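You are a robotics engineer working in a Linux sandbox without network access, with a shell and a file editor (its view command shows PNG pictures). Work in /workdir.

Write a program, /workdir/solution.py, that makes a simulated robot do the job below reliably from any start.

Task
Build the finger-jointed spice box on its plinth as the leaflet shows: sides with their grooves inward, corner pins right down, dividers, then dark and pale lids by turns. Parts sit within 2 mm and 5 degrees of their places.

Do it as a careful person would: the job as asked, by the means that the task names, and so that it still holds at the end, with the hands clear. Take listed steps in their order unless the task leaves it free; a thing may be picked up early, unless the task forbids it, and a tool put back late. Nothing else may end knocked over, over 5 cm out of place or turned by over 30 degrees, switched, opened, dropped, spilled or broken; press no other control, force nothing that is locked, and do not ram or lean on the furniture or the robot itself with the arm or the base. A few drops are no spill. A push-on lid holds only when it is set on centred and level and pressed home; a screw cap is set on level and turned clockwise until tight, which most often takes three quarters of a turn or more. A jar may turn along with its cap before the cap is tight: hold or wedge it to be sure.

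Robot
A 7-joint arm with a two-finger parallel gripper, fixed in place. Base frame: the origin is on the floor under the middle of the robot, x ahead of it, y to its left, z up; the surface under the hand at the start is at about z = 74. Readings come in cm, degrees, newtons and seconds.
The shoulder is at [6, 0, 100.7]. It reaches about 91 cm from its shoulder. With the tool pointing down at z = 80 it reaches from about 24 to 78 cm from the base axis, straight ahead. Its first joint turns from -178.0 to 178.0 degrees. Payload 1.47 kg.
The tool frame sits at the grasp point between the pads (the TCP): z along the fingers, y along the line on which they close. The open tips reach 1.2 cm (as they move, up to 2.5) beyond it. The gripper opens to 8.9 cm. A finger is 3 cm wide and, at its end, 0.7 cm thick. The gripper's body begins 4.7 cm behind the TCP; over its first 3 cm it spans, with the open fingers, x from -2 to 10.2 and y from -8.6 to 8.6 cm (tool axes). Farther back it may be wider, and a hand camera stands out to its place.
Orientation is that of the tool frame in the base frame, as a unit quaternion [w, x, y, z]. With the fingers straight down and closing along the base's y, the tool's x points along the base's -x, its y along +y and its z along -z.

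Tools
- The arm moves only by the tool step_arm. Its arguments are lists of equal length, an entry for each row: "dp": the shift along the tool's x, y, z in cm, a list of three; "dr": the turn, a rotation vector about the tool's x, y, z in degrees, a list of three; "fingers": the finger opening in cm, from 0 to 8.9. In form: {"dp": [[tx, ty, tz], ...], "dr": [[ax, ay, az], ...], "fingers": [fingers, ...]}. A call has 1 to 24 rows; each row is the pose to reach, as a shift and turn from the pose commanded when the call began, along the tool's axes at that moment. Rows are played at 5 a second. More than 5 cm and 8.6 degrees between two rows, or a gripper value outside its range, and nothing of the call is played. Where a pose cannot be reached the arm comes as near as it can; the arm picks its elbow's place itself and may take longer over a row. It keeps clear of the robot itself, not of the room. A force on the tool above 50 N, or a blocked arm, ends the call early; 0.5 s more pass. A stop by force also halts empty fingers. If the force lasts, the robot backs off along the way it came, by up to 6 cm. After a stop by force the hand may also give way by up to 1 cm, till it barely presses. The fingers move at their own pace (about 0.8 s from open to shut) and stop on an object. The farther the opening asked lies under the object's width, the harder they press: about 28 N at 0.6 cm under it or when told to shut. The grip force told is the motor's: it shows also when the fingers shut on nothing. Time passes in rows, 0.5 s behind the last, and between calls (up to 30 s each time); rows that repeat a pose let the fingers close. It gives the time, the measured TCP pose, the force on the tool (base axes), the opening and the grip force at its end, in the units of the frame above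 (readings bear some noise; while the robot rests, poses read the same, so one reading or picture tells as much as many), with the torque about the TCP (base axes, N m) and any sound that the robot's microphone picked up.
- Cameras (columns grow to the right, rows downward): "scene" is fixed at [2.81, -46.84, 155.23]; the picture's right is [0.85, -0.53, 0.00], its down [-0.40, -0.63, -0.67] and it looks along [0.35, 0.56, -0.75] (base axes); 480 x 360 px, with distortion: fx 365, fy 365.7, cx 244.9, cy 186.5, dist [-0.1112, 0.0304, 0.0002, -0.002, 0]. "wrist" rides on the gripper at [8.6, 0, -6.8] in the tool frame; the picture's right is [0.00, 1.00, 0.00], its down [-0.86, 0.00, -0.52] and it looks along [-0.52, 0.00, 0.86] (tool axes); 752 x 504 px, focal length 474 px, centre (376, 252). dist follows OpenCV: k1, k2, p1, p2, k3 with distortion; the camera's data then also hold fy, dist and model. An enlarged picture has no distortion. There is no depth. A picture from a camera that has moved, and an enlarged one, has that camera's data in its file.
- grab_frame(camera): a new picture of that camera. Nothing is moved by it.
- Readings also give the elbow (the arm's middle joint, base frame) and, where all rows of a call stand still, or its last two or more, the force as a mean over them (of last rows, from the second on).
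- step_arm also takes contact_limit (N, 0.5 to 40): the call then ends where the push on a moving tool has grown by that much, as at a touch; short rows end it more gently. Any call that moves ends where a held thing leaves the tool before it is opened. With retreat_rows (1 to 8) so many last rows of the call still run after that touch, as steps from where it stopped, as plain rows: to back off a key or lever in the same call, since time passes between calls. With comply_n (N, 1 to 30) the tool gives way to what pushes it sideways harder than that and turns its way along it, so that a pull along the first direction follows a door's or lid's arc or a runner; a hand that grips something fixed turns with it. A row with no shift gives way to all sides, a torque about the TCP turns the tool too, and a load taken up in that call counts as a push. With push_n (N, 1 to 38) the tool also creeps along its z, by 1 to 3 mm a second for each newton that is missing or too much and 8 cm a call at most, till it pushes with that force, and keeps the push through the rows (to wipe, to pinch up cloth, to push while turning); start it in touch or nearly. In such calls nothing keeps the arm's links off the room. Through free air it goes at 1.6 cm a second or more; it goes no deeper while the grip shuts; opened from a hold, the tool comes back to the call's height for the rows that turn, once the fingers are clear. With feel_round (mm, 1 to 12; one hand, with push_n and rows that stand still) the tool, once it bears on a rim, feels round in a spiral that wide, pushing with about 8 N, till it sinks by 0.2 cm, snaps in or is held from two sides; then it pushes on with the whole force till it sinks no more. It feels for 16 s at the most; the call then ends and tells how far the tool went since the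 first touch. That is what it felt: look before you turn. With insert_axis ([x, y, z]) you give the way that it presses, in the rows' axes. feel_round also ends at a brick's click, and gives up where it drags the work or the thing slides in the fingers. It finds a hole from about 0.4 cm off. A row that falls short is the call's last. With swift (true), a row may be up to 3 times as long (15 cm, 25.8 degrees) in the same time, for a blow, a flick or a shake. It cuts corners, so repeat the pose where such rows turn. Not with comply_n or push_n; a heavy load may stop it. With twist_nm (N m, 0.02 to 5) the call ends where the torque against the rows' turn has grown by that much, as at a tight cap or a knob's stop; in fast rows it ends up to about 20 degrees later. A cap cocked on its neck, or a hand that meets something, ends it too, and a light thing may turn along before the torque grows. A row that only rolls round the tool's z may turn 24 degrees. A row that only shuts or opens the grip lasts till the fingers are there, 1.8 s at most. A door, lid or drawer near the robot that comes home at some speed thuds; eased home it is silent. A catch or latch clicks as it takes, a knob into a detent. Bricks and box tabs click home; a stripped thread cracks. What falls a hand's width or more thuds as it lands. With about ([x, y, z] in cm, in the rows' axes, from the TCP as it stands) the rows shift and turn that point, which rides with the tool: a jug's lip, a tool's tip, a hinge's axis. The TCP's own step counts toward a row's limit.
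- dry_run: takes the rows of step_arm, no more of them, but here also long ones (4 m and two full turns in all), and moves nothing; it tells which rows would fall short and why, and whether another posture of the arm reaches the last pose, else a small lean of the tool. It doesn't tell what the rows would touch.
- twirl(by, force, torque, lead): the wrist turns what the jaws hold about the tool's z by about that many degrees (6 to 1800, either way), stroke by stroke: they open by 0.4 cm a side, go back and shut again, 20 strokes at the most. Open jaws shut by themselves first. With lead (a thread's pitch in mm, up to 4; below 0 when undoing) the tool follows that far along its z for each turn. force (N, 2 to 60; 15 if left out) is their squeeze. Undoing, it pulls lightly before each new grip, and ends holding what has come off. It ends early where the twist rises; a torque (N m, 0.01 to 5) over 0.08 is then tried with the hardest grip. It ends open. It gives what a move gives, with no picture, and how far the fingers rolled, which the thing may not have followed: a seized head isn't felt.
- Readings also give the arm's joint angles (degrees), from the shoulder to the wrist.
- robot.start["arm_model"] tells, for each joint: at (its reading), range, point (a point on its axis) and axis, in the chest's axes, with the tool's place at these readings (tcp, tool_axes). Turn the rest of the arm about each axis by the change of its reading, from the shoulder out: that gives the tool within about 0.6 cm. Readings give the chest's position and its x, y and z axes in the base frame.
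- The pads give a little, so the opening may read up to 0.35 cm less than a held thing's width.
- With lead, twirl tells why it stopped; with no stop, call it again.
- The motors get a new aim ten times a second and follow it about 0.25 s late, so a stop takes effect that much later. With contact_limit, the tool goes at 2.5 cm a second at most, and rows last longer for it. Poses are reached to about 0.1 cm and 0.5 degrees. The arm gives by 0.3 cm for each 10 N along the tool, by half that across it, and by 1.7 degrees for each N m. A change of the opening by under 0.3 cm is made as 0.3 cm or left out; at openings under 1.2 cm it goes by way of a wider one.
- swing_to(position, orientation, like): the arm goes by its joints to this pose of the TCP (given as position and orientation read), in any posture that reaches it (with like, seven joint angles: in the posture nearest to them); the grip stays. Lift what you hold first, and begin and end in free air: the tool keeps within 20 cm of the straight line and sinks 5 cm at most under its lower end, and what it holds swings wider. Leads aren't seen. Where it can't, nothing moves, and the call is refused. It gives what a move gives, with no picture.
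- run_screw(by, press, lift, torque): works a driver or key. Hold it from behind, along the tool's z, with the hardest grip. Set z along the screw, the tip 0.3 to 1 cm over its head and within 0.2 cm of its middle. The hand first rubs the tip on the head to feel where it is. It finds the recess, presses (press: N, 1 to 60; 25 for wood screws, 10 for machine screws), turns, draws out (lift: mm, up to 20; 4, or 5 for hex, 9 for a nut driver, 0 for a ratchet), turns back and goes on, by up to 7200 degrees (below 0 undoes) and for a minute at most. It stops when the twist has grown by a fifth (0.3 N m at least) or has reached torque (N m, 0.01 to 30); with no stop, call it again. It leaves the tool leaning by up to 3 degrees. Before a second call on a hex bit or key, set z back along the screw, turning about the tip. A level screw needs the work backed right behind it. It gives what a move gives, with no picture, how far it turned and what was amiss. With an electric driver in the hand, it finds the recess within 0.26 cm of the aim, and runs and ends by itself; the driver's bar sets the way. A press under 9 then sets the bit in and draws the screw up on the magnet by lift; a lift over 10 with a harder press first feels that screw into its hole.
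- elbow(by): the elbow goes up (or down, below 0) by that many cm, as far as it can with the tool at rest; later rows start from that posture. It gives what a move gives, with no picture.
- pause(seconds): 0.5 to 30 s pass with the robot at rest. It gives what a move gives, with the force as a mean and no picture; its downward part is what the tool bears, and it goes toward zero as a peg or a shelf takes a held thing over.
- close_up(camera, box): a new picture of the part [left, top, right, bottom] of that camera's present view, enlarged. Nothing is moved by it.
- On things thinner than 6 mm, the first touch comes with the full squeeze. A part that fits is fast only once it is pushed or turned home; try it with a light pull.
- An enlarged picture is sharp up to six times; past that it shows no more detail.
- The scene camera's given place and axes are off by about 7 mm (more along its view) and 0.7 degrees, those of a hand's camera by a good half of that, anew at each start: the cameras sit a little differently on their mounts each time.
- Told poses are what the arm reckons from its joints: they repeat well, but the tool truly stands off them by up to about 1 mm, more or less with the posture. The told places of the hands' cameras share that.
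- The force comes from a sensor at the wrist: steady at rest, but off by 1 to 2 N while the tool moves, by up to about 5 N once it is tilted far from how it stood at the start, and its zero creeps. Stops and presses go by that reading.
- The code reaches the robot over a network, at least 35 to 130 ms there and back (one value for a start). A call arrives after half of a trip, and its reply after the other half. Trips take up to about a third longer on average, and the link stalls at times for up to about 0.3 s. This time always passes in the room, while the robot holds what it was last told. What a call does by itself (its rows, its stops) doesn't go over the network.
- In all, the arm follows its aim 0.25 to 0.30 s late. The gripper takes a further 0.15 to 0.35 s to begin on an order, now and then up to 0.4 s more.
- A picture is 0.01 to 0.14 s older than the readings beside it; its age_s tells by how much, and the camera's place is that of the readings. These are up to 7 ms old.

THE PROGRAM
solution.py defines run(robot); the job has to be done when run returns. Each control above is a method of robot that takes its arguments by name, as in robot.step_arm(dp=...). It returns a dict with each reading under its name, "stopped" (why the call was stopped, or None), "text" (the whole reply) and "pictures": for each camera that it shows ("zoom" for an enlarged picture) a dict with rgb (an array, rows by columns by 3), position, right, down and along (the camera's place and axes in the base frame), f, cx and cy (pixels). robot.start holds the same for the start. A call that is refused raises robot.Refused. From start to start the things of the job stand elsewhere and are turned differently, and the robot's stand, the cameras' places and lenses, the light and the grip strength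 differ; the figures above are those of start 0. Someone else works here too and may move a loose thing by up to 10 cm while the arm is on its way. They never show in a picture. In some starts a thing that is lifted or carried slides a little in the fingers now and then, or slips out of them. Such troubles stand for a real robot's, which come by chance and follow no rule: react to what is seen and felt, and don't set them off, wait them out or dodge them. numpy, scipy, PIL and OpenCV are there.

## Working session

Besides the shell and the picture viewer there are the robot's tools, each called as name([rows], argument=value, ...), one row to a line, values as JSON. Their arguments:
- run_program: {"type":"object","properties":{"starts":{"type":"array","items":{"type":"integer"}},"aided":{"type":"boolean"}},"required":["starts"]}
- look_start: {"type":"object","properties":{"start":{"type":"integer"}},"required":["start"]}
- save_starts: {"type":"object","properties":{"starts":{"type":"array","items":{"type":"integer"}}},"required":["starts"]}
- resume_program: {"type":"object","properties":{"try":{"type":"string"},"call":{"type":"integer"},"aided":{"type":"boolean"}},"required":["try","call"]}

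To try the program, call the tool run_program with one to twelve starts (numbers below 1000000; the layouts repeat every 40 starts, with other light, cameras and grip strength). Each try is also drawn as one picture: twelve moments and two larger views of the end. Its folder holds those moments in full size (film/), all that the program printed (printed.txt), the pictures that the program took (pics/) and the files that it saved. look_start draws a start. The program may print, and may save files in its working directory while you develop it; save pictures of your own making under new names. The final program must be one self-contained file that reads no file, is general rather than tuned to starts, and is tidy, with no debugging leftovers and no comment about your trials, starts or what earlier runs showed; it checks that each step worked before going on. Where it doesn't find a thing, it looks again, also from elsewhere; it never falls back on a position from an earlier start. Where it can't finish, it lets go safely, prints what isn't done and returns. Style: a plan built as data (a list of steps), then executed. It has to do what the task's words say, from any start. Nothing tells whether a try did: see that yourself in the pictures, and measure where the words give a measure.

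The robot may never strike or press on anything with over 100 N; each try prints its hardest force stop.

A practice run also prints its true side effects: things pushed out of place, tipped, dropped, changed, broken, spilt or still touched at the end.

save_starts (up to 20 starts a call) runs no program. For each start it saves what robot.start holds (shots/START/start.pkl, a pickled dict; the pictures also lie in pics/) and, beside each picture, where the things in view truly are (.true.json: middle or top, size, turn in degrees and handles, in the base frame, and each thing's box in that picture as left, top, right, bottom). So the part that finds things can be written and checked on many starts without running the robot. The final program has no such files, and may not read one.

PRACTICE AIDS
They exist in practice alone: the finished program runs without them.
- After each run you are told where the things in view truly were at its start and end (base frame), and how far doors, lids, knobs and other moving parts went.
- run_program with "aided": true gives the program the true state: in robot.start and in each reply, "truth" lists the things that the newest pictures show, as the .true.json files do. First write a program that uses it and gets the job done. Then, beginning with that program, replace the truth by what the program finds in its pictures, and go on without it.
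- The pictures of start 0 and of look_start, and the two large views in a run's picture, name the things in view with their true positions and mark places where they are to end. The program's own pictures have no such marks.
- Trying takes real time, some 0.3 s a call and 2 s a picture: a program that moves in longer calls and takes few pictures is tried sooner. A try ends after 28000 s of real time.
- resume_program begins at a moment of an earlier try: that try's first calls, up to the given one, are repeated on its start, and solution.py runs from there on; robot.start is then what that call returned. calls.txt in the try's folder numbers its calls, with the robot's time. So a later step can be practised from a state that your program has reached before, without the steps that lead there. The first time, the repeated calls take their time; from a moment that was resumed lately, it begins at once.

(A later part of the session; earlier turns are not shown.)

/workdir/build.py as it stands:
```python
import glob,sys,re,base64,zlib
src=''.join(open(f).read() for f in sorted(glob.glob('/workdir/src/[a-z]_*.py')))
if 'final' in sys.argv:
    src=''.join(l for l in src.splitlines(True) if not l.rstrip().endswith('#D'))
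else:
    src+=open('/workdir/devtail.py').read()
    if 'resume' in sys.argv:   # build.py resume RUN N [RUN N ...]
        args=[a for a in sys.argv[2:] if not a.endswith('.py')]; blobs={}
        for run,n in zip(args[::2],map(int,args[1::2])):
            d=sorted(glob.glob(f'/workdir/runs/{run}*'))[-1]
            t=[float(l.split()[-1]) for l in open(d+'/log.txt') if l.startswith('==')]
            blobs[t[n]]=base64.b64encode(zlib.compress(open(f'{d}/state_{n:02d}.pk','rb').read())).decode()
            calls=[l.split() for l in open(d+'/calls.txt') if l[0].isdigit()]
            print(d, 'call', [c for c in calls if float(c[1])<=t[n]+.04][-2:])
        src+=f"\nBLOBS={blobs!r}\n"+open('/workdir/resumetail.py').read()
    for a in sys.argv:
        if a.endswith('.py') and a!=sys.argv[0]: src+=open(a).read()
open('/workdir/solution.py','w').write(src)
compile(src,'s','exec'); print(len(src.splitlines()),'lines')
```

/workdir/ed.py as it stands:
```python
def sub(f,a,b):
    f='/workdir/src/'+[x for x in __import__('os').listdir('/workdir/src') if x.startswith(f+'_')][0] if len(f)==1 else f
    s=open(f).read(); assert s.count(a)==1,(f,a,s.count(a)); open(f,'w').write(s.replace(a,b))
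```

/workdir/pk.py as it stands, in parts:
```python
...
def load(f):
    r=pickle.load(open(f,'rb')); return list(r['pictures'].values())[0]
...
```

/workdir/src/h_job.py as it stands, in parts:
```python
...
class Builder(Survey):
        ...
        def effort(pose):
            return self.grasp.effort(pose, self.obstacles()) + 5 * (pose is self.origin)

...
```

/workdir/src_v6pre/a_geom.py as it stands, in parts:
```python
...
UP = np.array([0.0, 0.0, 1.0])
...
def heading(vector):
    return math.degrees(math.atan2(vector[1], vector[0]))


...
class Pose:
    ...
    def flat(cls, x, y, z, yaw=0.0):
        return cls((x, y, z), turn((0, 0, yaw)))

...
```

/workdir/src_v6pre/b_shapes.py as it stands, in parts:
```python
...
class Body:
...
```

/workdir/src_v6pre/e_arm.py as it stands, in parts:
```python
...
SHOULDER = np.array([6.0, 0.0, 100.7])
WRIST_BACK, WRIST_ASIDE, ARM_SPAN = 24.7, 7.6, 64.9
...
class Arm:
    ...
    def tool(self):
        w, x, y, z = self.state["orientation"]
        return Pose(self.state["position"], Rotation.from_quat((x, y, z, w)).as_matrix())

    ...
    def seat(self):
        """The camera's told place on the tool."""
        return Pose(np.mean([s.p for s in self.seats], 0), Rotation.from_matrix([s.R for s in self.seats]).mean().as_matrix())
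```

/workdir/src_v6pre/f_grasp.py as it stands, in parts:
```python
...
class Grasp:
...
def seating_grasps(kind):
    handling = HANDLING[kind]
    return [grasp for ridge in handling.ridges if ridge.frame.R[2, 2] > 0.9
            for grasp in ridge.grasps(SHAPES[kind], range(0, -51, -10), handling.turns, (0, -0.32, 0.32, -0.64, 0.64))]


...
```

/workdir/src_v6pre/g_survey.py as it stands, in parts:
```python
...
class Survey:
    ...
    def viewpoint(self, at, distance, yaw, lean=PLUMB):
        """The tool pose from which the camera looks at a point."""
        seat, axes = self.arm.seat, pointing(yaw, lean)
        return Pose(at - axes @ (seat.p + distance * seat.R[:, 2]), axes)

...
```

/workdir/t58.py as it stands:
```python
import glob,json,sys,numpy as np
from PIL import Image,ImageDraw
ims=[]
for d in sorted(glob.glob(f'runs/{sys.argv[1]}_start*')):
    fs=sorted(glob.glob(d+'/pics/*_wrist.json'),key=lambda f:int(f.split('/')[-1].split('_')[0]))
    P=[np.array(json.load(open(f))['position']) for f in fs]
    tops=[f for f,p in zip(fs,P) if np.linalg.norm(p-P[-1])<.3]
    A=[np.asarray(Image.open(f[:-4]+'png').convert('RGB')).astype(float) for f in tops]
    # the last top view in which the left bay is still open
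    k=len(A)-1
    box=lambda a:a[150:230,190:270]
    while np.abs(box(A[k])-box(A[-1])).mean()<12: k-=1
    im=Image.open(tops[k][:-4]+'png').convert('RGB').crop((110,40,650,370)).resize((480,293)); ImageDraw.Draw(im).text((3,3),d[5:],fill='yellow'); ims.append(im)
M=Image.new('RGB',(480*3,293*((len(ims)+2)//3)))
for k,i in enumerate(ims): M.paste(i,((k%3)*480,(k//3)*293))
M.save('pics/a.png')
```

View /workdir/pics/a.png

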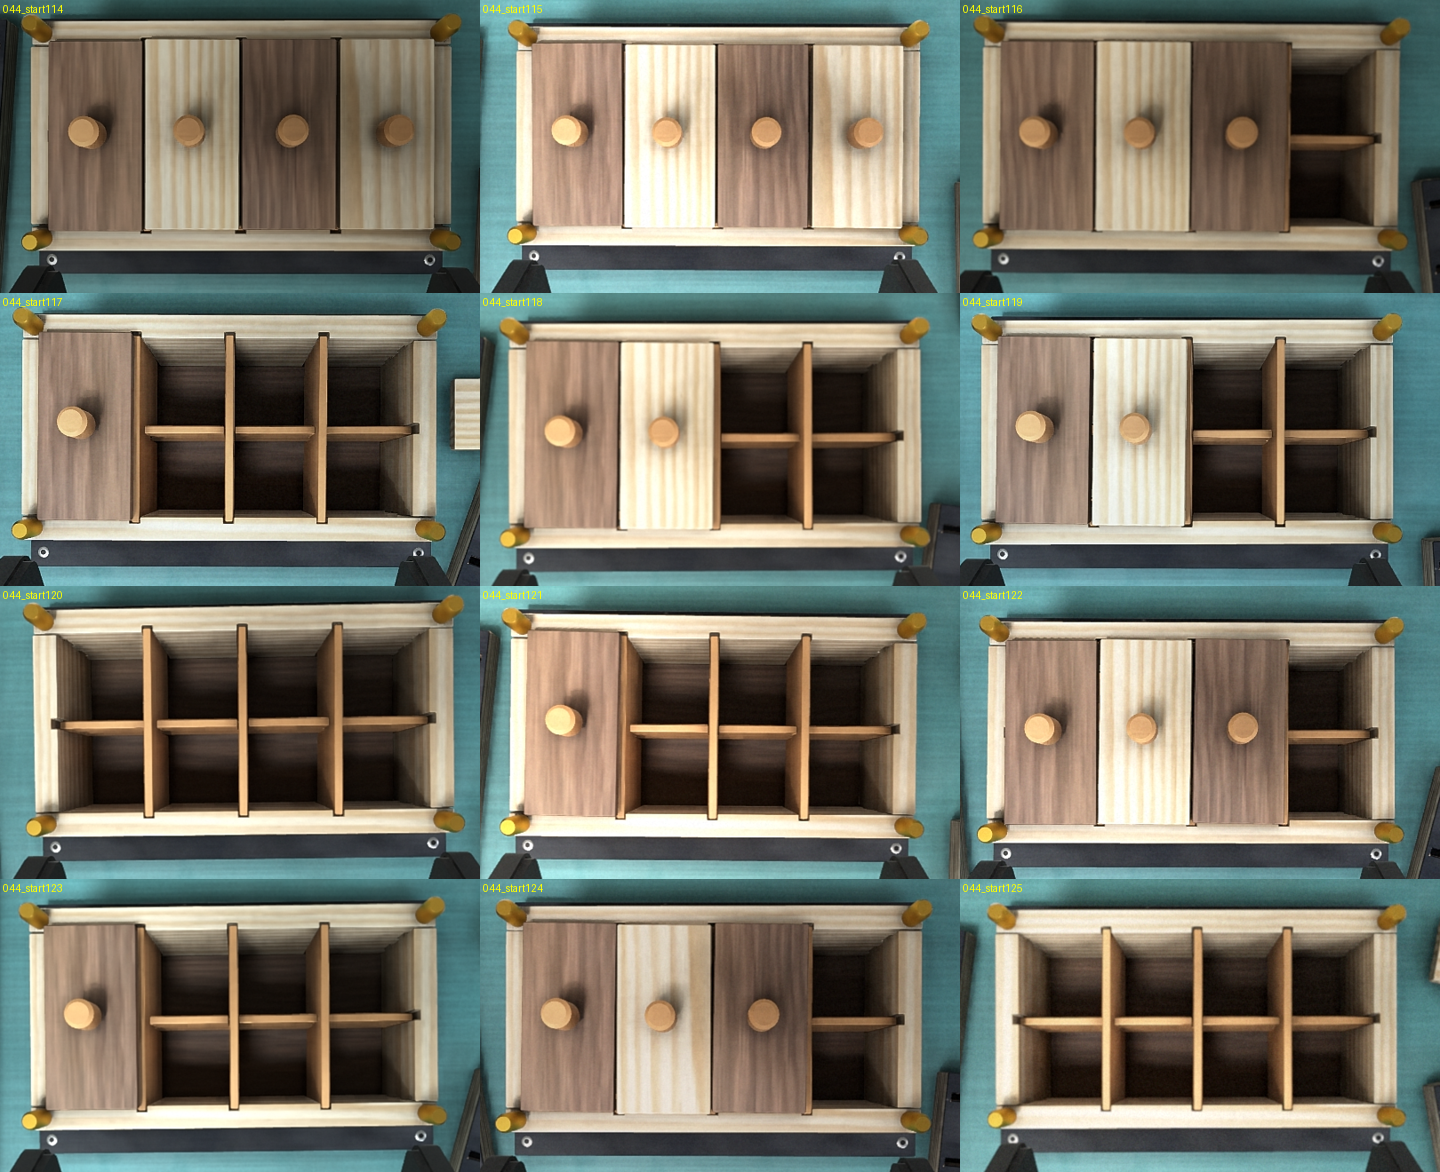

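```bash
cd /workdir; python3 - <<'EOF'
s=open('t58.py').read()
s=s.replace("""    while np.abs(box(A[k])-box(A[-1])).mean()<12: k-=1
""","""    lum=lambda a:a[160:200,190:225].mean()
    while lum(A[k])>0.72*lum(A[-1]): k-=1
""")
open('t58.py','w').write(s)
EOF
python3 t58.py 044
```

```text
(no output)
```

View /workdir/pics/a.png

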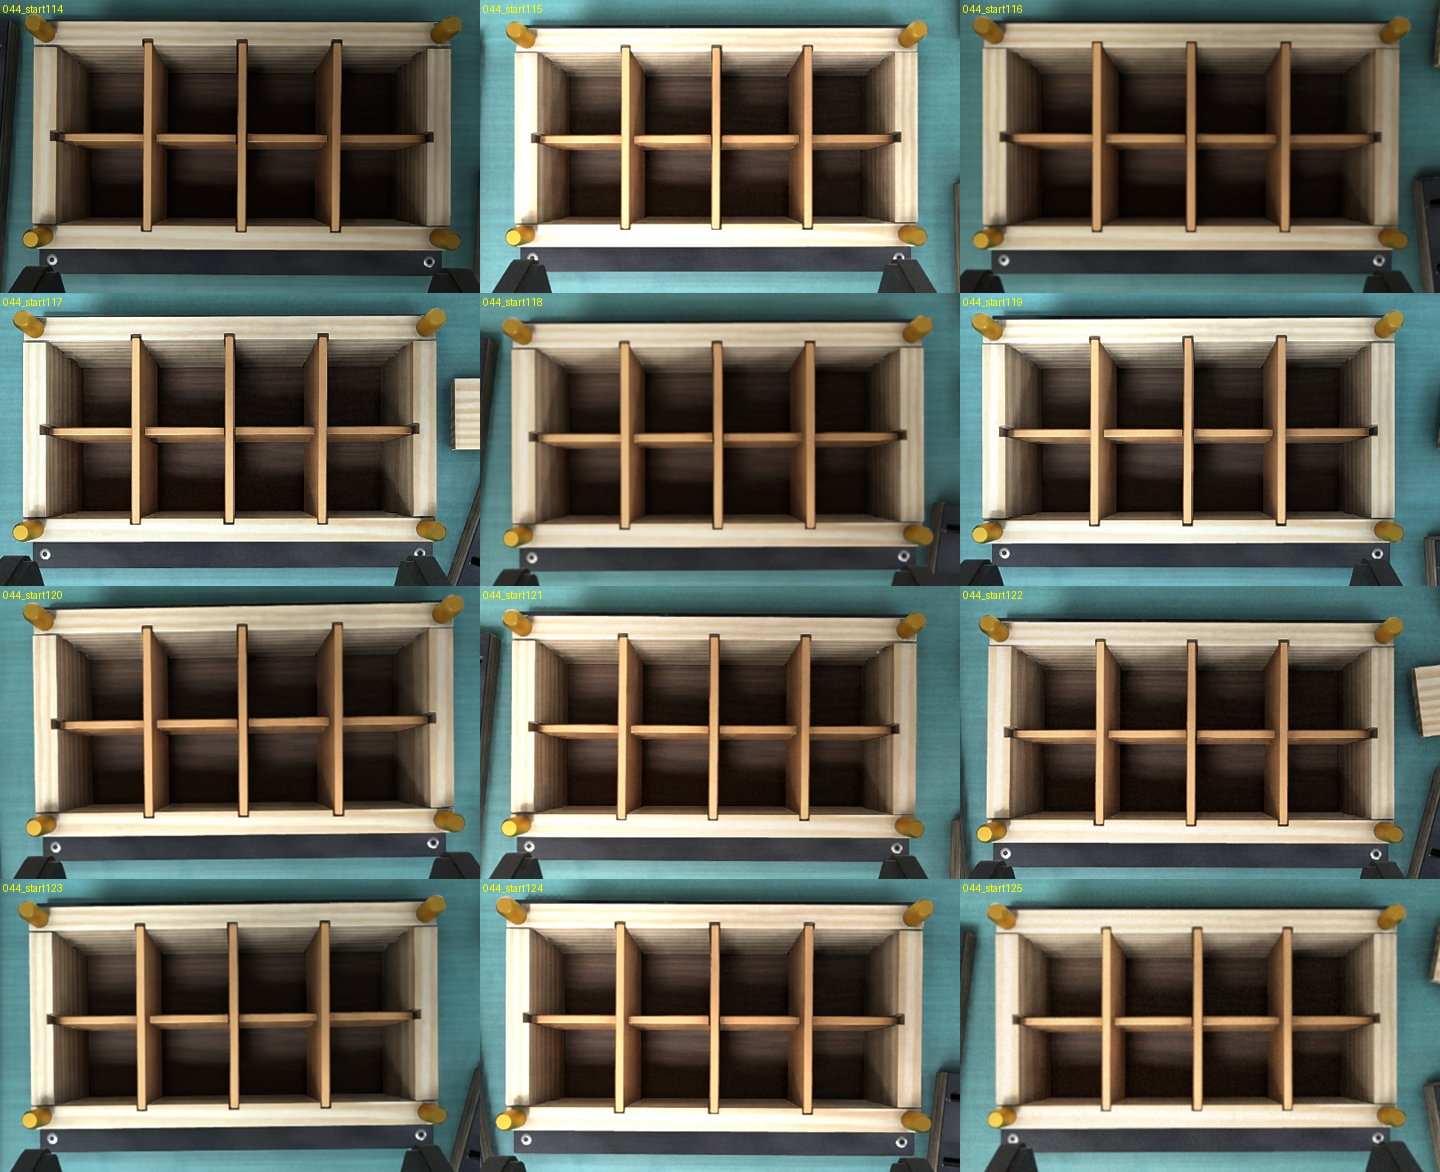

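```bash
cd /workdir; cmp solution.py solution_v6.py && cp solution_v6.py solution_final_backup.py && cp -r src src_v6; cat > solution.py <<'EOF'
def run(robot):
    print(robot.start["text"][:900])
    print(robot.pause(seconds=0.5)["text"][:600])
EOF
```

```text
(no output)
```

resume_program(try="044_start122", call=113)

```text
start 122: the program ran to its end; ended at 189 s after 1 calls; force stops 0; side effects: none; picture: runs/045_start122/film.png
truly, at the start (base frame, cm): long finger-jointed side middle [2.2, 68.4, 77.4], turned 141.0 degrees; short finger-jointed side middle [-5.0, 59.5, 77.4], turned 141.0 degrees; long finger-jointed side middle [5.8, 72.8, 77.4], turned 141.0 degrees; short finger-jointed side middle [-1.4, 64.0, 77.4], turned 141.0 degrees; long divider middle [9.2, 77.1, 76.7], turned -39.0 degrees; cross divider middle [31.8, 21.4, 77.1], turned -60.0 degrees; cross divider middle [36.0, 23.8, 77.1], turned -60.0 degrees; cross divider middle [40.2, 26.2, 77.1], turned -60.0 degrees; brass corner pin middle [46.9, 15.1, 78.8], turned -51.0 degrees; brass corner pin middle [50.6, 18.1, 78.8], turned -51.0 degrees; brass corner pin middle [49.9, 11.3, 78.8], turned -51.0 degrees; brass corner pin middle [53.6, 14.3, 78.8], turned -51.0 degrees; walnut bay lid middle [52.5, 38.0, 75.6], turned -52.0 degrees; pine bay lid middle [44.7, 34.1, 75.6], turned -38.0 degrees; walnut bay lid middle [58.5, 25.7, 75.6], turned -45.0 degrees; pine bay lid middle [67.0, 36.5, 75.6], turned 144.0 degrees
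truly, at the end (base frame, cm): long finger-jointed side middle [30.1, 51.6, 79.3], turned 135.0 degrees; short finger-jointed side middle [-5.0, 59.5, 77.4], turned 141.0 degrees; long finger-jointed side middle [5.7, 72.8, 77.4], turned 141.0 degrees; short finger-jointed side middle [-1.4, 64.0, 77.4], turned 141.0 degrees; long divider middle [9.2, 77.1, 76.7], turned -39.0 degrees; cross divider middle [31.8, 21.4, 77.1], turned -60.0 degrees; cross divider middle [36.0, 23.8, 77.1], turned -60.0 degrees; cross divider middle [40.2, 26.2, 77.1], turned -60.0 degrees; brass corner pin middle [46.9, 15.1, 78.8], turned -51.0 degrees; brass corner pin middle [50.6, 18.1, 78.8], turned -51.0 degrees; brass corner pin middle [49.9, 11.3, 78.8], turned -51.0 degrees; brass corner pin middle [53.6, 14.3, 78.8], turned -51.0 degrees; walnut bay lid middle [52.5, 38.0, 75.6], turned -52.0 degrees; pine bay lid middle [44.7, 34.1, 75.6], turned -38.0 degrees; walnut bay lid middle [58.5, 25.7, 75.6], turned -45.0 degrees; pine bay lid middle [67.0, 36.5, 75.6], turned 144.0 degrees
t: 187.9
position: [-6.09, 67.49, 93.67]
orientation: [-0.103, 0.866, 0.203, 0.445]
contact_force: [-2.9, -0.5, -2.3]
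wrist_torque: [0.05, -0.34, -0.09]
width: 8.88
grip_force: 0.1
joint angles: [101.7, 47.3, 24.0, 69.2, -72.5, 84.3, 113.9]
elbow: [-1.12, 23.8, 117.0]
joints allow a turn about the tool's z of: [60.0, -290.0]
chest position: [-0.05, 0.01, 100.7]
chest axes: [[1.0, 0.0002, 0.0004], [-0.0002, 1.0, -0.0002], [-0.0004, 0.0002, 1.0]]
stops so far: 1
stopped in row 14: the arm was blocked (arm near the robot's body); the commanded pose is now the measured one
t: 189.0
position: [-5.7, 67.6, 93.92]
orientation: [-0.104, 0.866, 0.2, 0.447]
contact_force: [-0.8, -0.3, 0.7]
mean force: [-0.67, -0.16, 0.95]
wrist_torque: [0.0, 0.0, -0.02]
width: 8.88
grip_force: 0.1
joint angles: [101.6, 47.2, 23.7, 69.0, -72.5, 84.3, 113.8]
elbow: [-1.12, 23.81, 117.1]
chest position: [-0.01, -0.0, 100.7]
chest axes: [[1.0, 0.0, 0.0], [0.0, 1.0, 0.0], [0.0, 0.0, 1.0]]
stops so far: 1
```

```bash
cd /workdir; cp solution_v6.py solution.py; cat $(ls -d runs/045*)/printed.txt
```

```text
t: 187.9
position: [-6.09, 67.49, 93.67]
orientation: [-0.103, 0.866, 0.203, 0.445]
contact_force: [-2.9, -0.5, -2.3]
wrist_torque: [0.05, -0.34, -0.09]
width: 8.88
grip_force: 0.1
joint angles: [101.7, 47.3, 24.0, 69.2, -72.5, 84.3, 113.9]
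elbow: [-1.12, 23.8, 117.0]
joints allow a turn about the tool's z of: [60.0, -290.0]
chest position: [-0.05, 0.01, 100.7]
chest axes: [[1.0, 0.0002, 0.0004], [-0.0002, 1.0, -0.0002], [-0.0004, 0.0002, 1.0]]
stops so far: 1
stopped in row 14: the arm was blocked (arm near the robot's body); the commanded pose is now the measured one
t: 189.0
position: [-5.7, 67.6, 93.92]
orientation: [-0.104, 0.866, 0.2, 0.447]
contact_force: [-0.8, -0.3, 0.7]
mean force: [-0.67, -0.16, 0.95]
wrist_torque: [0.0, 0.0, -0.02]
width: 8.88
grip_force: 0.1
joint angles: [101.6, 47.2, 23.7, 69.0, -72.5, 84.3, 113.8]
elbow: [-1.12, 23.81, 117.1]
chest position: [-0.01, -0.0, 100.7]
chest axes: [[1.0, 0.0, 0.0], [0.0, 1.0, 0.0], [0.0, 0.0, 1.0]]
stops so far: 1
```

```bash
cd /workdir; ls runs/045_start122/film; python3 - <<'EOF'
from PIL import Image
import glob
fs=sorted(glob.glob('runs/045_start122/film/*.png'))[-4:]
ims=[Image.open(f).convert('RGB').resize((720,540)) for f in fs]
M=Image.new('RGB',(1440,1080))
for k,i in enumerate(ims): M.paste(i,((k%2)*720,(k//2)*540))
M.save('pics/b.png'); print(fs)
EOF
cat runs/044_start122/pics/000_scene.json; grep -l "blocked" runs/*/printed.txt runs/*/log.txt 2>/dev/null; grep -h "blocked" runs/*/printed.txt runs/*/log.txt | cut -c1-170 | sort | uniq -c | sort -rn | head -20
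```

```text
00_0s.png
01_12s.png
02_33s.png
03_47s.png
04_62s.png
05_76s.png
06_96s.png
07_110s.png
08_126s.png
09_142s.png
10_170s.png
11_189s.png
['runs/045_start122/film/08_126s.png', 'runs/045_start122/film/09_142s.png', 'runs/045_start122/film/10_170s.png', 'runs/045_start122/film/11_189s.png']
{"position": [-44.52, 69.53, 159.82], "right": [-0.3552, -0.9348, 0.0], "down": [-0.6918, 0.2629, -0.6725], "along": [0.6286, -0.2389, -0.7401], "f": 362.1, "cx": 244.9, "cy": 186.5, "fy": 362.8, "dist": [-0.1112, 0.0304, 0.0002, -0.002, 0], "model": "radial", "age_s": 0.051}runs/023_start48/printed.txt
runs/031_start64/printed.txt
runs/035_start65/printed.txt
runs/044_start122/printed.txt
runs/045_start122/printed.txt
runs/023_start48/log.txt
runs/031_start64/log.txt
runs/033_start101/log.txt
runs/035_start65/log.txt
      1 stopped in row 14: the arm was blocked (arm near the robot's body); the commanded pose is now the measured one
      1 right short side: stopped in row 24: the arm was blocked (arm near the robot's body); the commanded pose is now the measured one
      1 near long side: stopped in row 14: the arm was blocked (arm near the robot's body); the commanded pose is now the measured one
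      1 cross divider 2: stopped in row 19: the arm was blocked (arm near the robot's body); the commanded pose is now the measured one
      1 cross divider 1: stopped in row 4: the arm was blocked (arm near the robot's body); the commanded pose is now the measured one
      1 TROUBLE stopped in row 4: the arm was blocked (arm near the robot's body); the commanded pose is now the measured one
      1 TROUBLE stopped in row 24: the arm was blocked (arm near the robot's body); the commanded pose is now the measured one
      1 TROUBLE stopped in row 19: the arm was blocked (arm near the robot's body); the commanded pose is now the measured one
      1   swing [-18.8, -40.1, 25.1, 129.7, -14.1, 87.7, -89.1] the arm was blocked (arm near the robot's body); the commanded pose is now the measured one [ 3.6   4.47 -0.85]
      1   STOP stopped in row 4: the arm was blocked (a [ 0.6  0.6 -0.3] 8.88
      1   STOP stopped in row 24: the arm was blocked ( [-0.1 -0.3 -0.6] 8.83
      1   STOP stopped in row 19: the arm was blocked ( [-0.9  0.2  0.8] 3.51
```

View /workdir/pics/b.png

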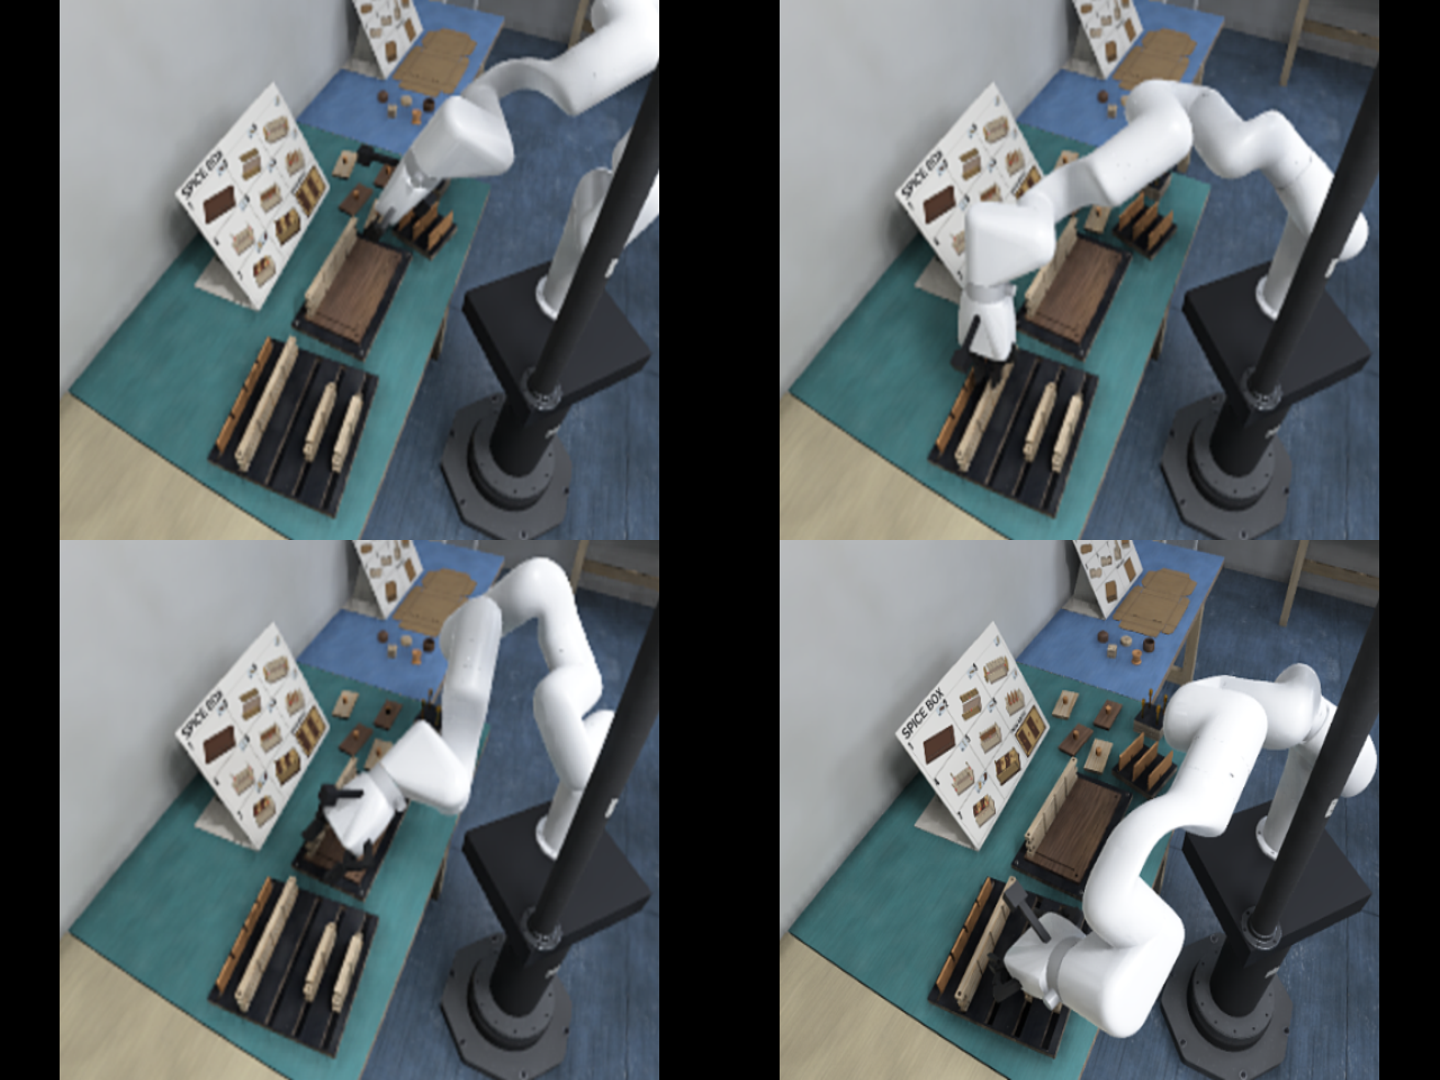

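```bash
cd /workdir; grep -n '"robot"' -A3 src/b_shapes.py; python3 - <<'EOF'
from PIL import Image
a=Image.open('runs/044_start122/pics/000_scene.png').convert('RGB'); print(a.size); a.resize((960,720)).save('pics/b.png')
EOF
for r in 023_start48 031_start64 035_start65; do grep -n -B4 -A3 "STOP.*blocked" runs/$r/log.txt | cut -c1-200; echo; done
```

```text
198:    "robot": Shape().solid("pine", [block(15.0, 15.0, (-30.0, 8.0))]),
199-}
200-
201-
(480, 360)
483-  identify [(0.99, 0.05), (0.99, 0.05), (0.99, 0.05), (0.99, 0.05), (0.99, 0.05)]
484-  level 0.993 0.993 0.108
485-found again cross divider [ 33.24 -15.81  74.28] [-0.   0.  91.1]
486-choice 8.6 True [ 33.24 -15.81  74.28] [ -0.   -0.  -88.9] grasp [-0.72  0.    6.04] [169.1  -0.   61.6] 0.5 goal [5.5 0.  0.5] [  0.  -0. -90.]
487:  STOP stopped in row 19: the arm was blocked ( [-0.9  0.2  0.8] 3.51
488-TROUBLE stopped in row 19: the arm was blocked (arm near the robot's body); the commanded pose is now the measured one
489-== cross divider 2 1193.1
490-  (state 15)

193-  swing [79.6, -18.5, -5.4, 144.9, -33.4, 30.1, 54.9] None [ 0.01 -0.   -0.01]
194-  inspect [ 0.02 -0.12]1.0 [0.07 0.08]0.9 [ 0.13 -0.02]1.0
195-      [v042]
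196-choice 33.0 False [-4.44 71.64 80.88] [-99.5  43.3  99.5] grasp [0.28 1.73 3.  ] [80.9 46.7 46.7] 6.0 goal [-0.64 59.06 80.95] [ 37.   84.5 -37.1]
197:  STOP stopped in row 24: the arm was blocked ( [-0.1 -0.3 -0.6] 8.83
198-TROUBLE stopped in row 24: the arm was blocked (arm near the robot's body); the commanded pose is now the measured one
199-== right short side 582.2
200-  (state 7)

249-      [v061]
250-  lowered (0, 0, 0) 1.866 [-0.2  0.5 -0.2] [-0.04, -0.03, 0.02] aim-tool [-0.   -0.   -0.02]
251-  STOP stopped in row 10: the force on the tool [-0.2  0.4  0.4] 0.0
252-  pressed 2.5 True -0.001 0.011 [-0.2  0.4  0.4]
253:  STOP stopped in row 4: the arm was blocked (a [ 0.6  0.6 -0.3] 8.88
254-TROUBLE stopped in row 4: the arm was blocked (arm near the robot's body); the commanded pose is now the measured one
255-== cross divider 2 609.9
256-  (state 10)
```

View /workdir/pics/b.png

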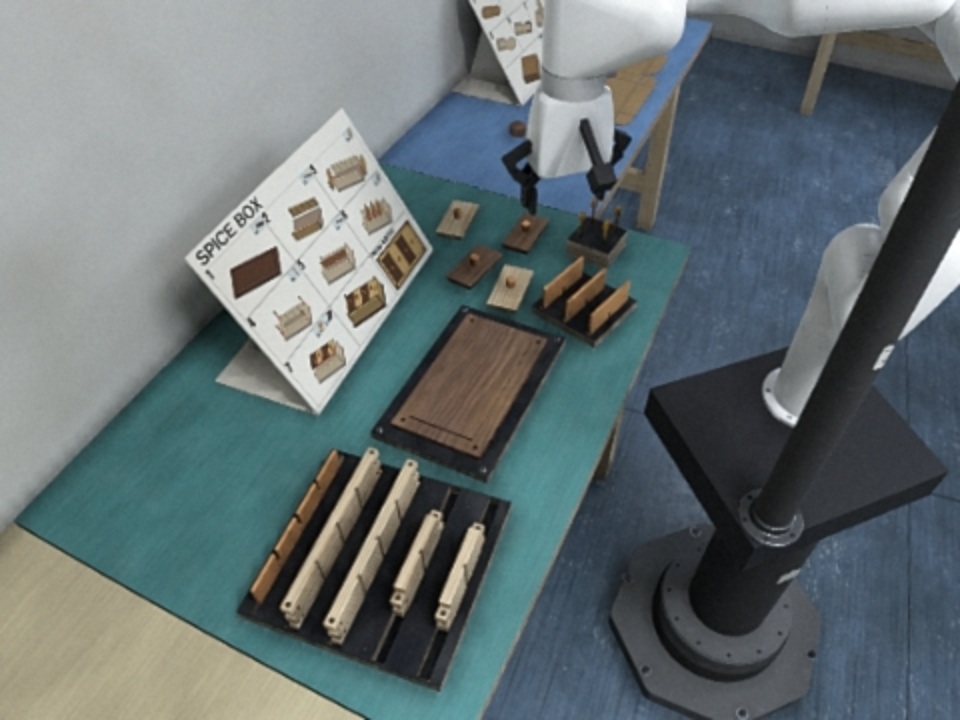

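```bash
cd /workdir; cat > solution.py <<'EOF'
import numpy as np
from scipy.spatial.transform import Rotation
def run(robot):
    s = robot.pause(seconds=0.5)
    w,x,y,z = s["orientation"]; R = Rotation.from_quat((x,y,z,w)).as_matrix()
    for way in ((-1,0,0), (0,-1,0), (0,0,-1), (-0.7,-0.7,0)):
        d = R.T @ np.array(way, float)
        r = robot.dry_run(dp=[(d*k*2).tolist() for k in range(1,13)], dr=[[0,0,0]]*12, fingers=[8.9]*12)
        print(way, r["text"][-500:])
    for sign in (1,-1):
        a = R.T @ np.array([0,0,sign*1.0])
        r = robot.dry_run(dp=[[0,0,0]]*12, dr=[(a*k*6).tolist() for k in range(1,13)], fingers=[8.9]*12)
        print("yaw", sign, r["text"][-500:])
    print(robot.start.get("arm_model"))
EOF
```

```text
(no output)
```

resume_program(try="044_start122", call=113)

```text
start 122: the program ran to its end; ended at 189 s after 7 calls; force stops 0; side effects: none; picture: runs/046_start122/film.png
truly, at the start (base frame, cm): long finger-jointed side middle [2.2, 68.4, 77.4], turned 141.0 degrees; short finger-jointed side middle [-5.0, 59.5, 77.4], turned 141.0 degrees; long finger-jointed side middle [5.8, 72.8, 77.4], turned 141.0 degrees; short finger-jointed side middle [-1.4, 64.0, 77.4], turned 141.0 degrees; long divider middle [9.2, 77.1, 76.7], turned -39.0 degrees; cross divider middle [31.8, 21.4, 77.1], turned -60.0 degrees; cross divider middle [36.0, 23.8, 77.1], turned -60.0 degrees; cross divider middle [40.2, 26.2, 77.1], turned -60.0 degrees; brass corner pin middle [46.9, 15.1, 78.8], turned -51.0 degrees; brass corner pin middle [50.6, 18.1, 78.8], turned -51.0 degrees; brass corner pin middle [49.9, 11.3, 78.8], turned -51.0 degrees; brass corner pin middle [53.6, 14.3, 78.8], turned -51.0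 degrees; walnut bay lid middle [52.5, 38.0, 75.6], turned -52.0 degrees; pine bay lid middle [44.7, 34.1, 75.6], turned -38.0 degrees; walnut bay lid middle [58.5, 25.7, 75.6], turned -45.0 degrees; pine bay lid middle [67.0, 36.5, 75.6], turned 144.0 degrees
truly, at the end (base frame, cm): long finger-jointed side middle [30.1, 51.6, 79.3], turned 135.0 degrees; short finger-jointed side middle [-5.0, 59.5, 77.4], turned 141.0 degrees; long finger-jointed side middle [5.7, 72.8, 77.4], turned 141.0 degrees; short finger-jointed side middle [-1.4, 64.0, 77.4], turned 141.0 degrees; long divider middle [9.2, 77.1, 76.7], turned -39.0 degrees; cross divider middle [31.8, 21.4, 77.1], turned -60.0 degrees; cross divider middle [36.0, 23.8, 77.1], turned -60.0 degrees; cross divider middle [40.2, 26.2, 77.1], turned -60.0 degrees; brass corner pin middle [46.9, 15.1, 78.8], turned -51.0 degrees; brass corner pin middle [50.6, 18.1, 78.8], turned -51.0 degrees; brass corner pin middle [49.9, 11.3, 78.8], turned -51.0 degrees; brass corner pin middle [53.6, 14.3, 78.8], turned -51.0 degrees; walnut bay lid middle [52.5, 38.0, 75.6], turned -52.0 degrees; pine bay lid middle [44.7, 34.1, 75.6], turned -38.0 degrees; walnut bay lid middle [58.5, 25.7, 75.6], turned -45.0 degrees; pine bay lid middle [67.0, 36.5, 75.6], turned 144.0 degrees
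(-1, 0, 0) would fall short: row 6, 7, 8, 9, 10, 11, 12 (row 6: the arm would meet the robot's body; short by 1.0 cm and 0.0 degrees; no clear posture reaches the last pose from here; it does with the tool turned by [16.0, 8.0, 24.0] degrees about the base axes)
(0, -1, 0) every row is in reach
(0, 0, -1) every row is in reach
(-0.7, -0.7, 0) every row is in reach
yaw 1 every row is in reach
yaw -1 would fall short: row 4, 5, 6, 7, 8, 9, 10, 11, 12 (row 4: the arm is stretched; short by 0.0 cm and 9.0 degrees; no clear posture reaches the last pose from here)
{'at': [56.9, -15.51, 0.11, 118.96, 0.02, 76.5, -122.91], 'range': [[-175.0, 175.0], [-116.0, 118.0], [-175.0, 175.0], [-3.0, 181.0], [-175.0, 175.0], [-95.0, 178.0], [-175.0, 175.0]], 'point': [[6.0, 0.0, 0.0], [6.0, 0.0, 0.0], [1.72, -6.56, 28.23], [4.48, -2.32, 29.64], [23.6, 27.13, 29.2], [23.6, 27.13, 29.2], [27.74, 33.51, 19.51]], 'axis': [[0.0, 0.0, 1.0], [-0.8377, 0.5461, 0.0], [-0.146, -0.2239, 0.9636], [-0.8387, 0.5446, -0.0005], [0.5298, 0.8156, -0.2327], [-0.8386, 0.5447, -0.0001], [0.0005, 0.0005, -1.0]], 'slides': [False, False, False, False, False, False, False], 'tcp': [27.75, 33.52, 4.53], 'tool_axes': [[-1.0, 0.0017, -0.0005], [0.0017, 1.0, 0.0005], [0.0005, 0.0005, -1.0]]}
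```

```bash
cd /workdir; cp solution_v6.py solution.py; cat $(ls -d runs/046*)/printed.txt
```

```text
(-1, 0, 0) would fall short: row 6, 7, 8, 9, 10, 11, 12 (row 6: the arm would meet the robot's body; short by 1.0 cm and 0.0 degrees; no clear posture reaches the last pose from here; it does with the tool turned by [16.0, 8.0, 24.0] degrees about the base axes)
(0, -1, 0) every row is in reach
(0, 0, -1) every row is in reach
(-0.7, -0.7, 0) every row is in reach
yaw 1 every row is in reach
yaw -1 would fall short: row 4, 5, 6, 7, 8, 9, 10, 11, 12 (row 4: the arm is stretched; short by 0.0 cm and 9.0 degrees; no clear posture reaches the last pose from here)
{'at': [56.9, -15.51, 0.11, 118.96, 0.02, 76.5, -122.91], 'range': [[-175.0, 175.0], [-116.0, 118.0], [-175.0, 175.0], [-3.0, 181.0], [-175.0, 175.0], [-95.0, 178.0], [-175.0, 175.0]], 'point': [[6.0, 0.0, 0.0], [6.0, 0.0, 0.0], [1.72, -6.56, 28.23], [4.48, -2.32, 29.64], [23.6, 27.13, 29.2], [23.6, 27.13, 29.2], [27.74, 33.51, 19.51]], 'axis': [[0.0, 0.0, 1.0], [-0.8377, 0.5461, 0.0], [-0.146, -0.2239, 0.9636], [-0.8387, 0.5446, -0.0005], [0.5298, 0.8156, -0.2327], [-0.8386, 0.5447, -0.0001], [0.0005, 0.0005, -1.0]], 'slides': [False, False, False, False, False, False, False], 'tcp': [27.75, 33.52, 4.53], 'tool_axes': [[-1.0, 0.0017, -0.0005], [0.0017, 1.0, 0.0005], [0.0005, 0.0005, -1.0]]}
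```

```bash
cd /workdir; export OMP_NUM_THREADS=1; python3 - <<'EOF'
from ed import sub
sub('f', '''"""How awkward this grasp is on a part at that pose: for tilt, reach, the last joint and room."""''',
 '''"""How awkward this grasp is on a part at that pose: for tilt, reach, the last joint, the robot's mast and room."""''')
sub('f', '''        return (5 * max(3 - reach, 0) + max(60 - joint, 0) ** 2 / 150 + (180 - joint) / 200
''', '''        backward = max(abs(heading(tool(-WRIST_BACK * UP) - SHOULDER)) - 100, 0)
        return (5 * max(3 - reach, 0) + max(60 - joint, 0) ** 2 / 150 + (180 - joint) / 200 + backward ** 2 / 8
''')
EOF
grep -n "def heading" -A3 src/a_geom.py; python3 build.py final; cp solution.py solution_v7.py
cat > t62.py <<'EOF'
import importlib,numpy as np,json,glob
for name in ('solution_v6','solution_v7'):
    S=importlib.import_module(name); P=S.Pose
    class A: seat=P((8.6,0,-6.8),np.array([[0,1,0],[-0.86,0,-0.52],[-0.52,0,0.86]]).T)
    class V(S.Survey):
        def __init__(s): s.arm=A
    v=V(); obstacles=[S.Body('bench',P(74*S.UP)),S.Body('robot',P(S.SHOULDER))]
    print(name)
    for at in ((5.7,72.8,76.),(-5,60,76.),(12,77,76.),(45,40,76.)):
        at=np.array(at); poses=[v.viewpoint(at,S.CLOSE,y,l) for y in range(0,360,20) for l in (0,-15,-45,-60)]
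        hand=S.Grasp(P(),S.WIDE_OPEN-S.PLAY,0); costs=np.array([hand.effort(p,obstacles,0) for p in poses])
        ways,chosen=np.array([p.R@A.seat.R[:,2] for p in poses]),[-S.UP]; out=[]
        for _ in range(3):
            b=np.argmax(np.linalg.norm(ways[:,None]-chosen,axis=2).min(1)-costs/40); chosen.append(ways[b])
            out.append((round(S.heading(poses[b](-S.WRIST_BACK*S.UP)-S.SHOULDER)),round(costs[b]),np.round(ways[b],2).tolist()))
        print(' ',at,out)
    for kind,x,y,yaw in (('short side',-5,59.5,141),('short side',-5.2,63.8,128),('long side',2.2,68.4,141),('long divider',12.7,77.6,128),('short side',-9,60,141)):
        pose=P.flat(x,y,74.3,yaw); gs=S.seating_grasps(kind); c=[g.cost+g.effort(pose,obstacles) for g in gs]; k=int(np.argmin(c))
        print('  ',kind,x,y,k,round(c[k],2))
EOF
python3 t62.py
python3 - <<'EOF'
import glob,json,math
m=[]
for f in glob.glob('/workdir/shots/*/pics/*.true.json')+glob.glob('/workdir/shots/*/*.true.json'):
    d=json.load(open(f)); L=d if isinstance(d,list) else next(v for v in d.values() if isinstance(v,list))
    for t in L:
        p=t.get('middle') if isinstance(t,dict) else None
        if p and 'side' in str(t.get('name',t)): m.append(round(math.degrees(math.atan2(p[1],p[0]-6))))
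print(len(m),sorted(m)[-12:])
EOF
```

```text
35:def heading(vector):
36-    return math.degrees(math.atan2(vector[1], vector[0]))
37-
38-
1872 lines
solution_v6
  [ 5.7 72.8 76. ] [(82, 4, [-0.08, 0.48, -0.88]), (118, 4, [0.46, 0.17, -0.88]), (62, 4, [-0.46, 0.17, -0.88])]
  [-5. 60. 76.] [(96, 0, [-0.26, -0.45, -0.86]), (106, 0, [0.49, -0.18, -0.86]), (94, 1, [-0.49, 0.18, -0.86])]
  [12. 77. 76.] [(90, 4, [0.08, 0.48, -0.88]), (60, 4, [-0.37, 0.31, -0.88]), (112, 9, [0.46, 0.17, -0.88])]
  [45. 40. 76.] [(45, 0, [-0.4, -0.33, -0.86]), (52, 0, [0.26, -0.45, -0.86]), (39, 0, [-0.4, 0.33, -0.86])]
   short side -5 59.5 5 0.2
   short side -5.2 63.8 5 0.14
   long side 2.2 68.4 15 1.35
   long divider 12.7 77.6 45 5.99
   short side -9 60 5 0.19
solution_v7
  [ 5.7 72.8 76. ] [(82, 4, [-0.08, 0.48, -0.88]), (62, 4, [-0.46, 0.17, -0.88]), (95, 10, [0.4, 0.33, -0.86])]
  [-5. 60. 76.] [(96, 0, [-0.26, -0.45, -0.86]), (94, 1, [-0.49, 0.18, -0.86]), (104, 3, [0.4, -0.33, -0.86])]
  [12. 77. 76.] [(90, 4, [0.08, 0.48, -0.88]), (60, 4, [-0.37, 0.31, -0.88]), (88, 2, [0.04, 0.24, -0.98])]
  [45. 40. 76.] [(45, 0, [-0.4, -0.33, -0.86]), (52, 0, [0.26, -0.45, -0.86]), (39, 0, [-0.4, 0.33, -0.86])]
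   short side -5 59.5 5 0.23
   short side -5.2 63.8 5 0.14
   long side 2.2 68.4 15 1.35
   long divider 12.7 77.6 45 5.99
   short side -9 60 15 1.53
0 []
```

```bash
cd /workdir; cmp solution.py solution_v7.py && diff solution_v6.py solution.py
```

```text
998c998
<         """How awkward this grasp is on a part at that pose: for tilt, reach, the last joint and room."""
---
>         """How awkward this grasp is on a part at that pose: for tilt, reach, the last joint, the robot's mast and room."""
1014c1014,1015
<         return (5 * max(3 - reach, 0) + max(60 - joint, 0) ** 2 / 150 + (180 - joint) / 200
---
>         backward = max(abs(heading(tool(-WRIST_BACK * UP) - SHOULDER)) - 100, 0)
>         return (5 * max(3 - reach, 0) + max(60 - joint, 0) ** 2 / 150 + (180 - joint) / 200 + backward ** 2 / 8
```

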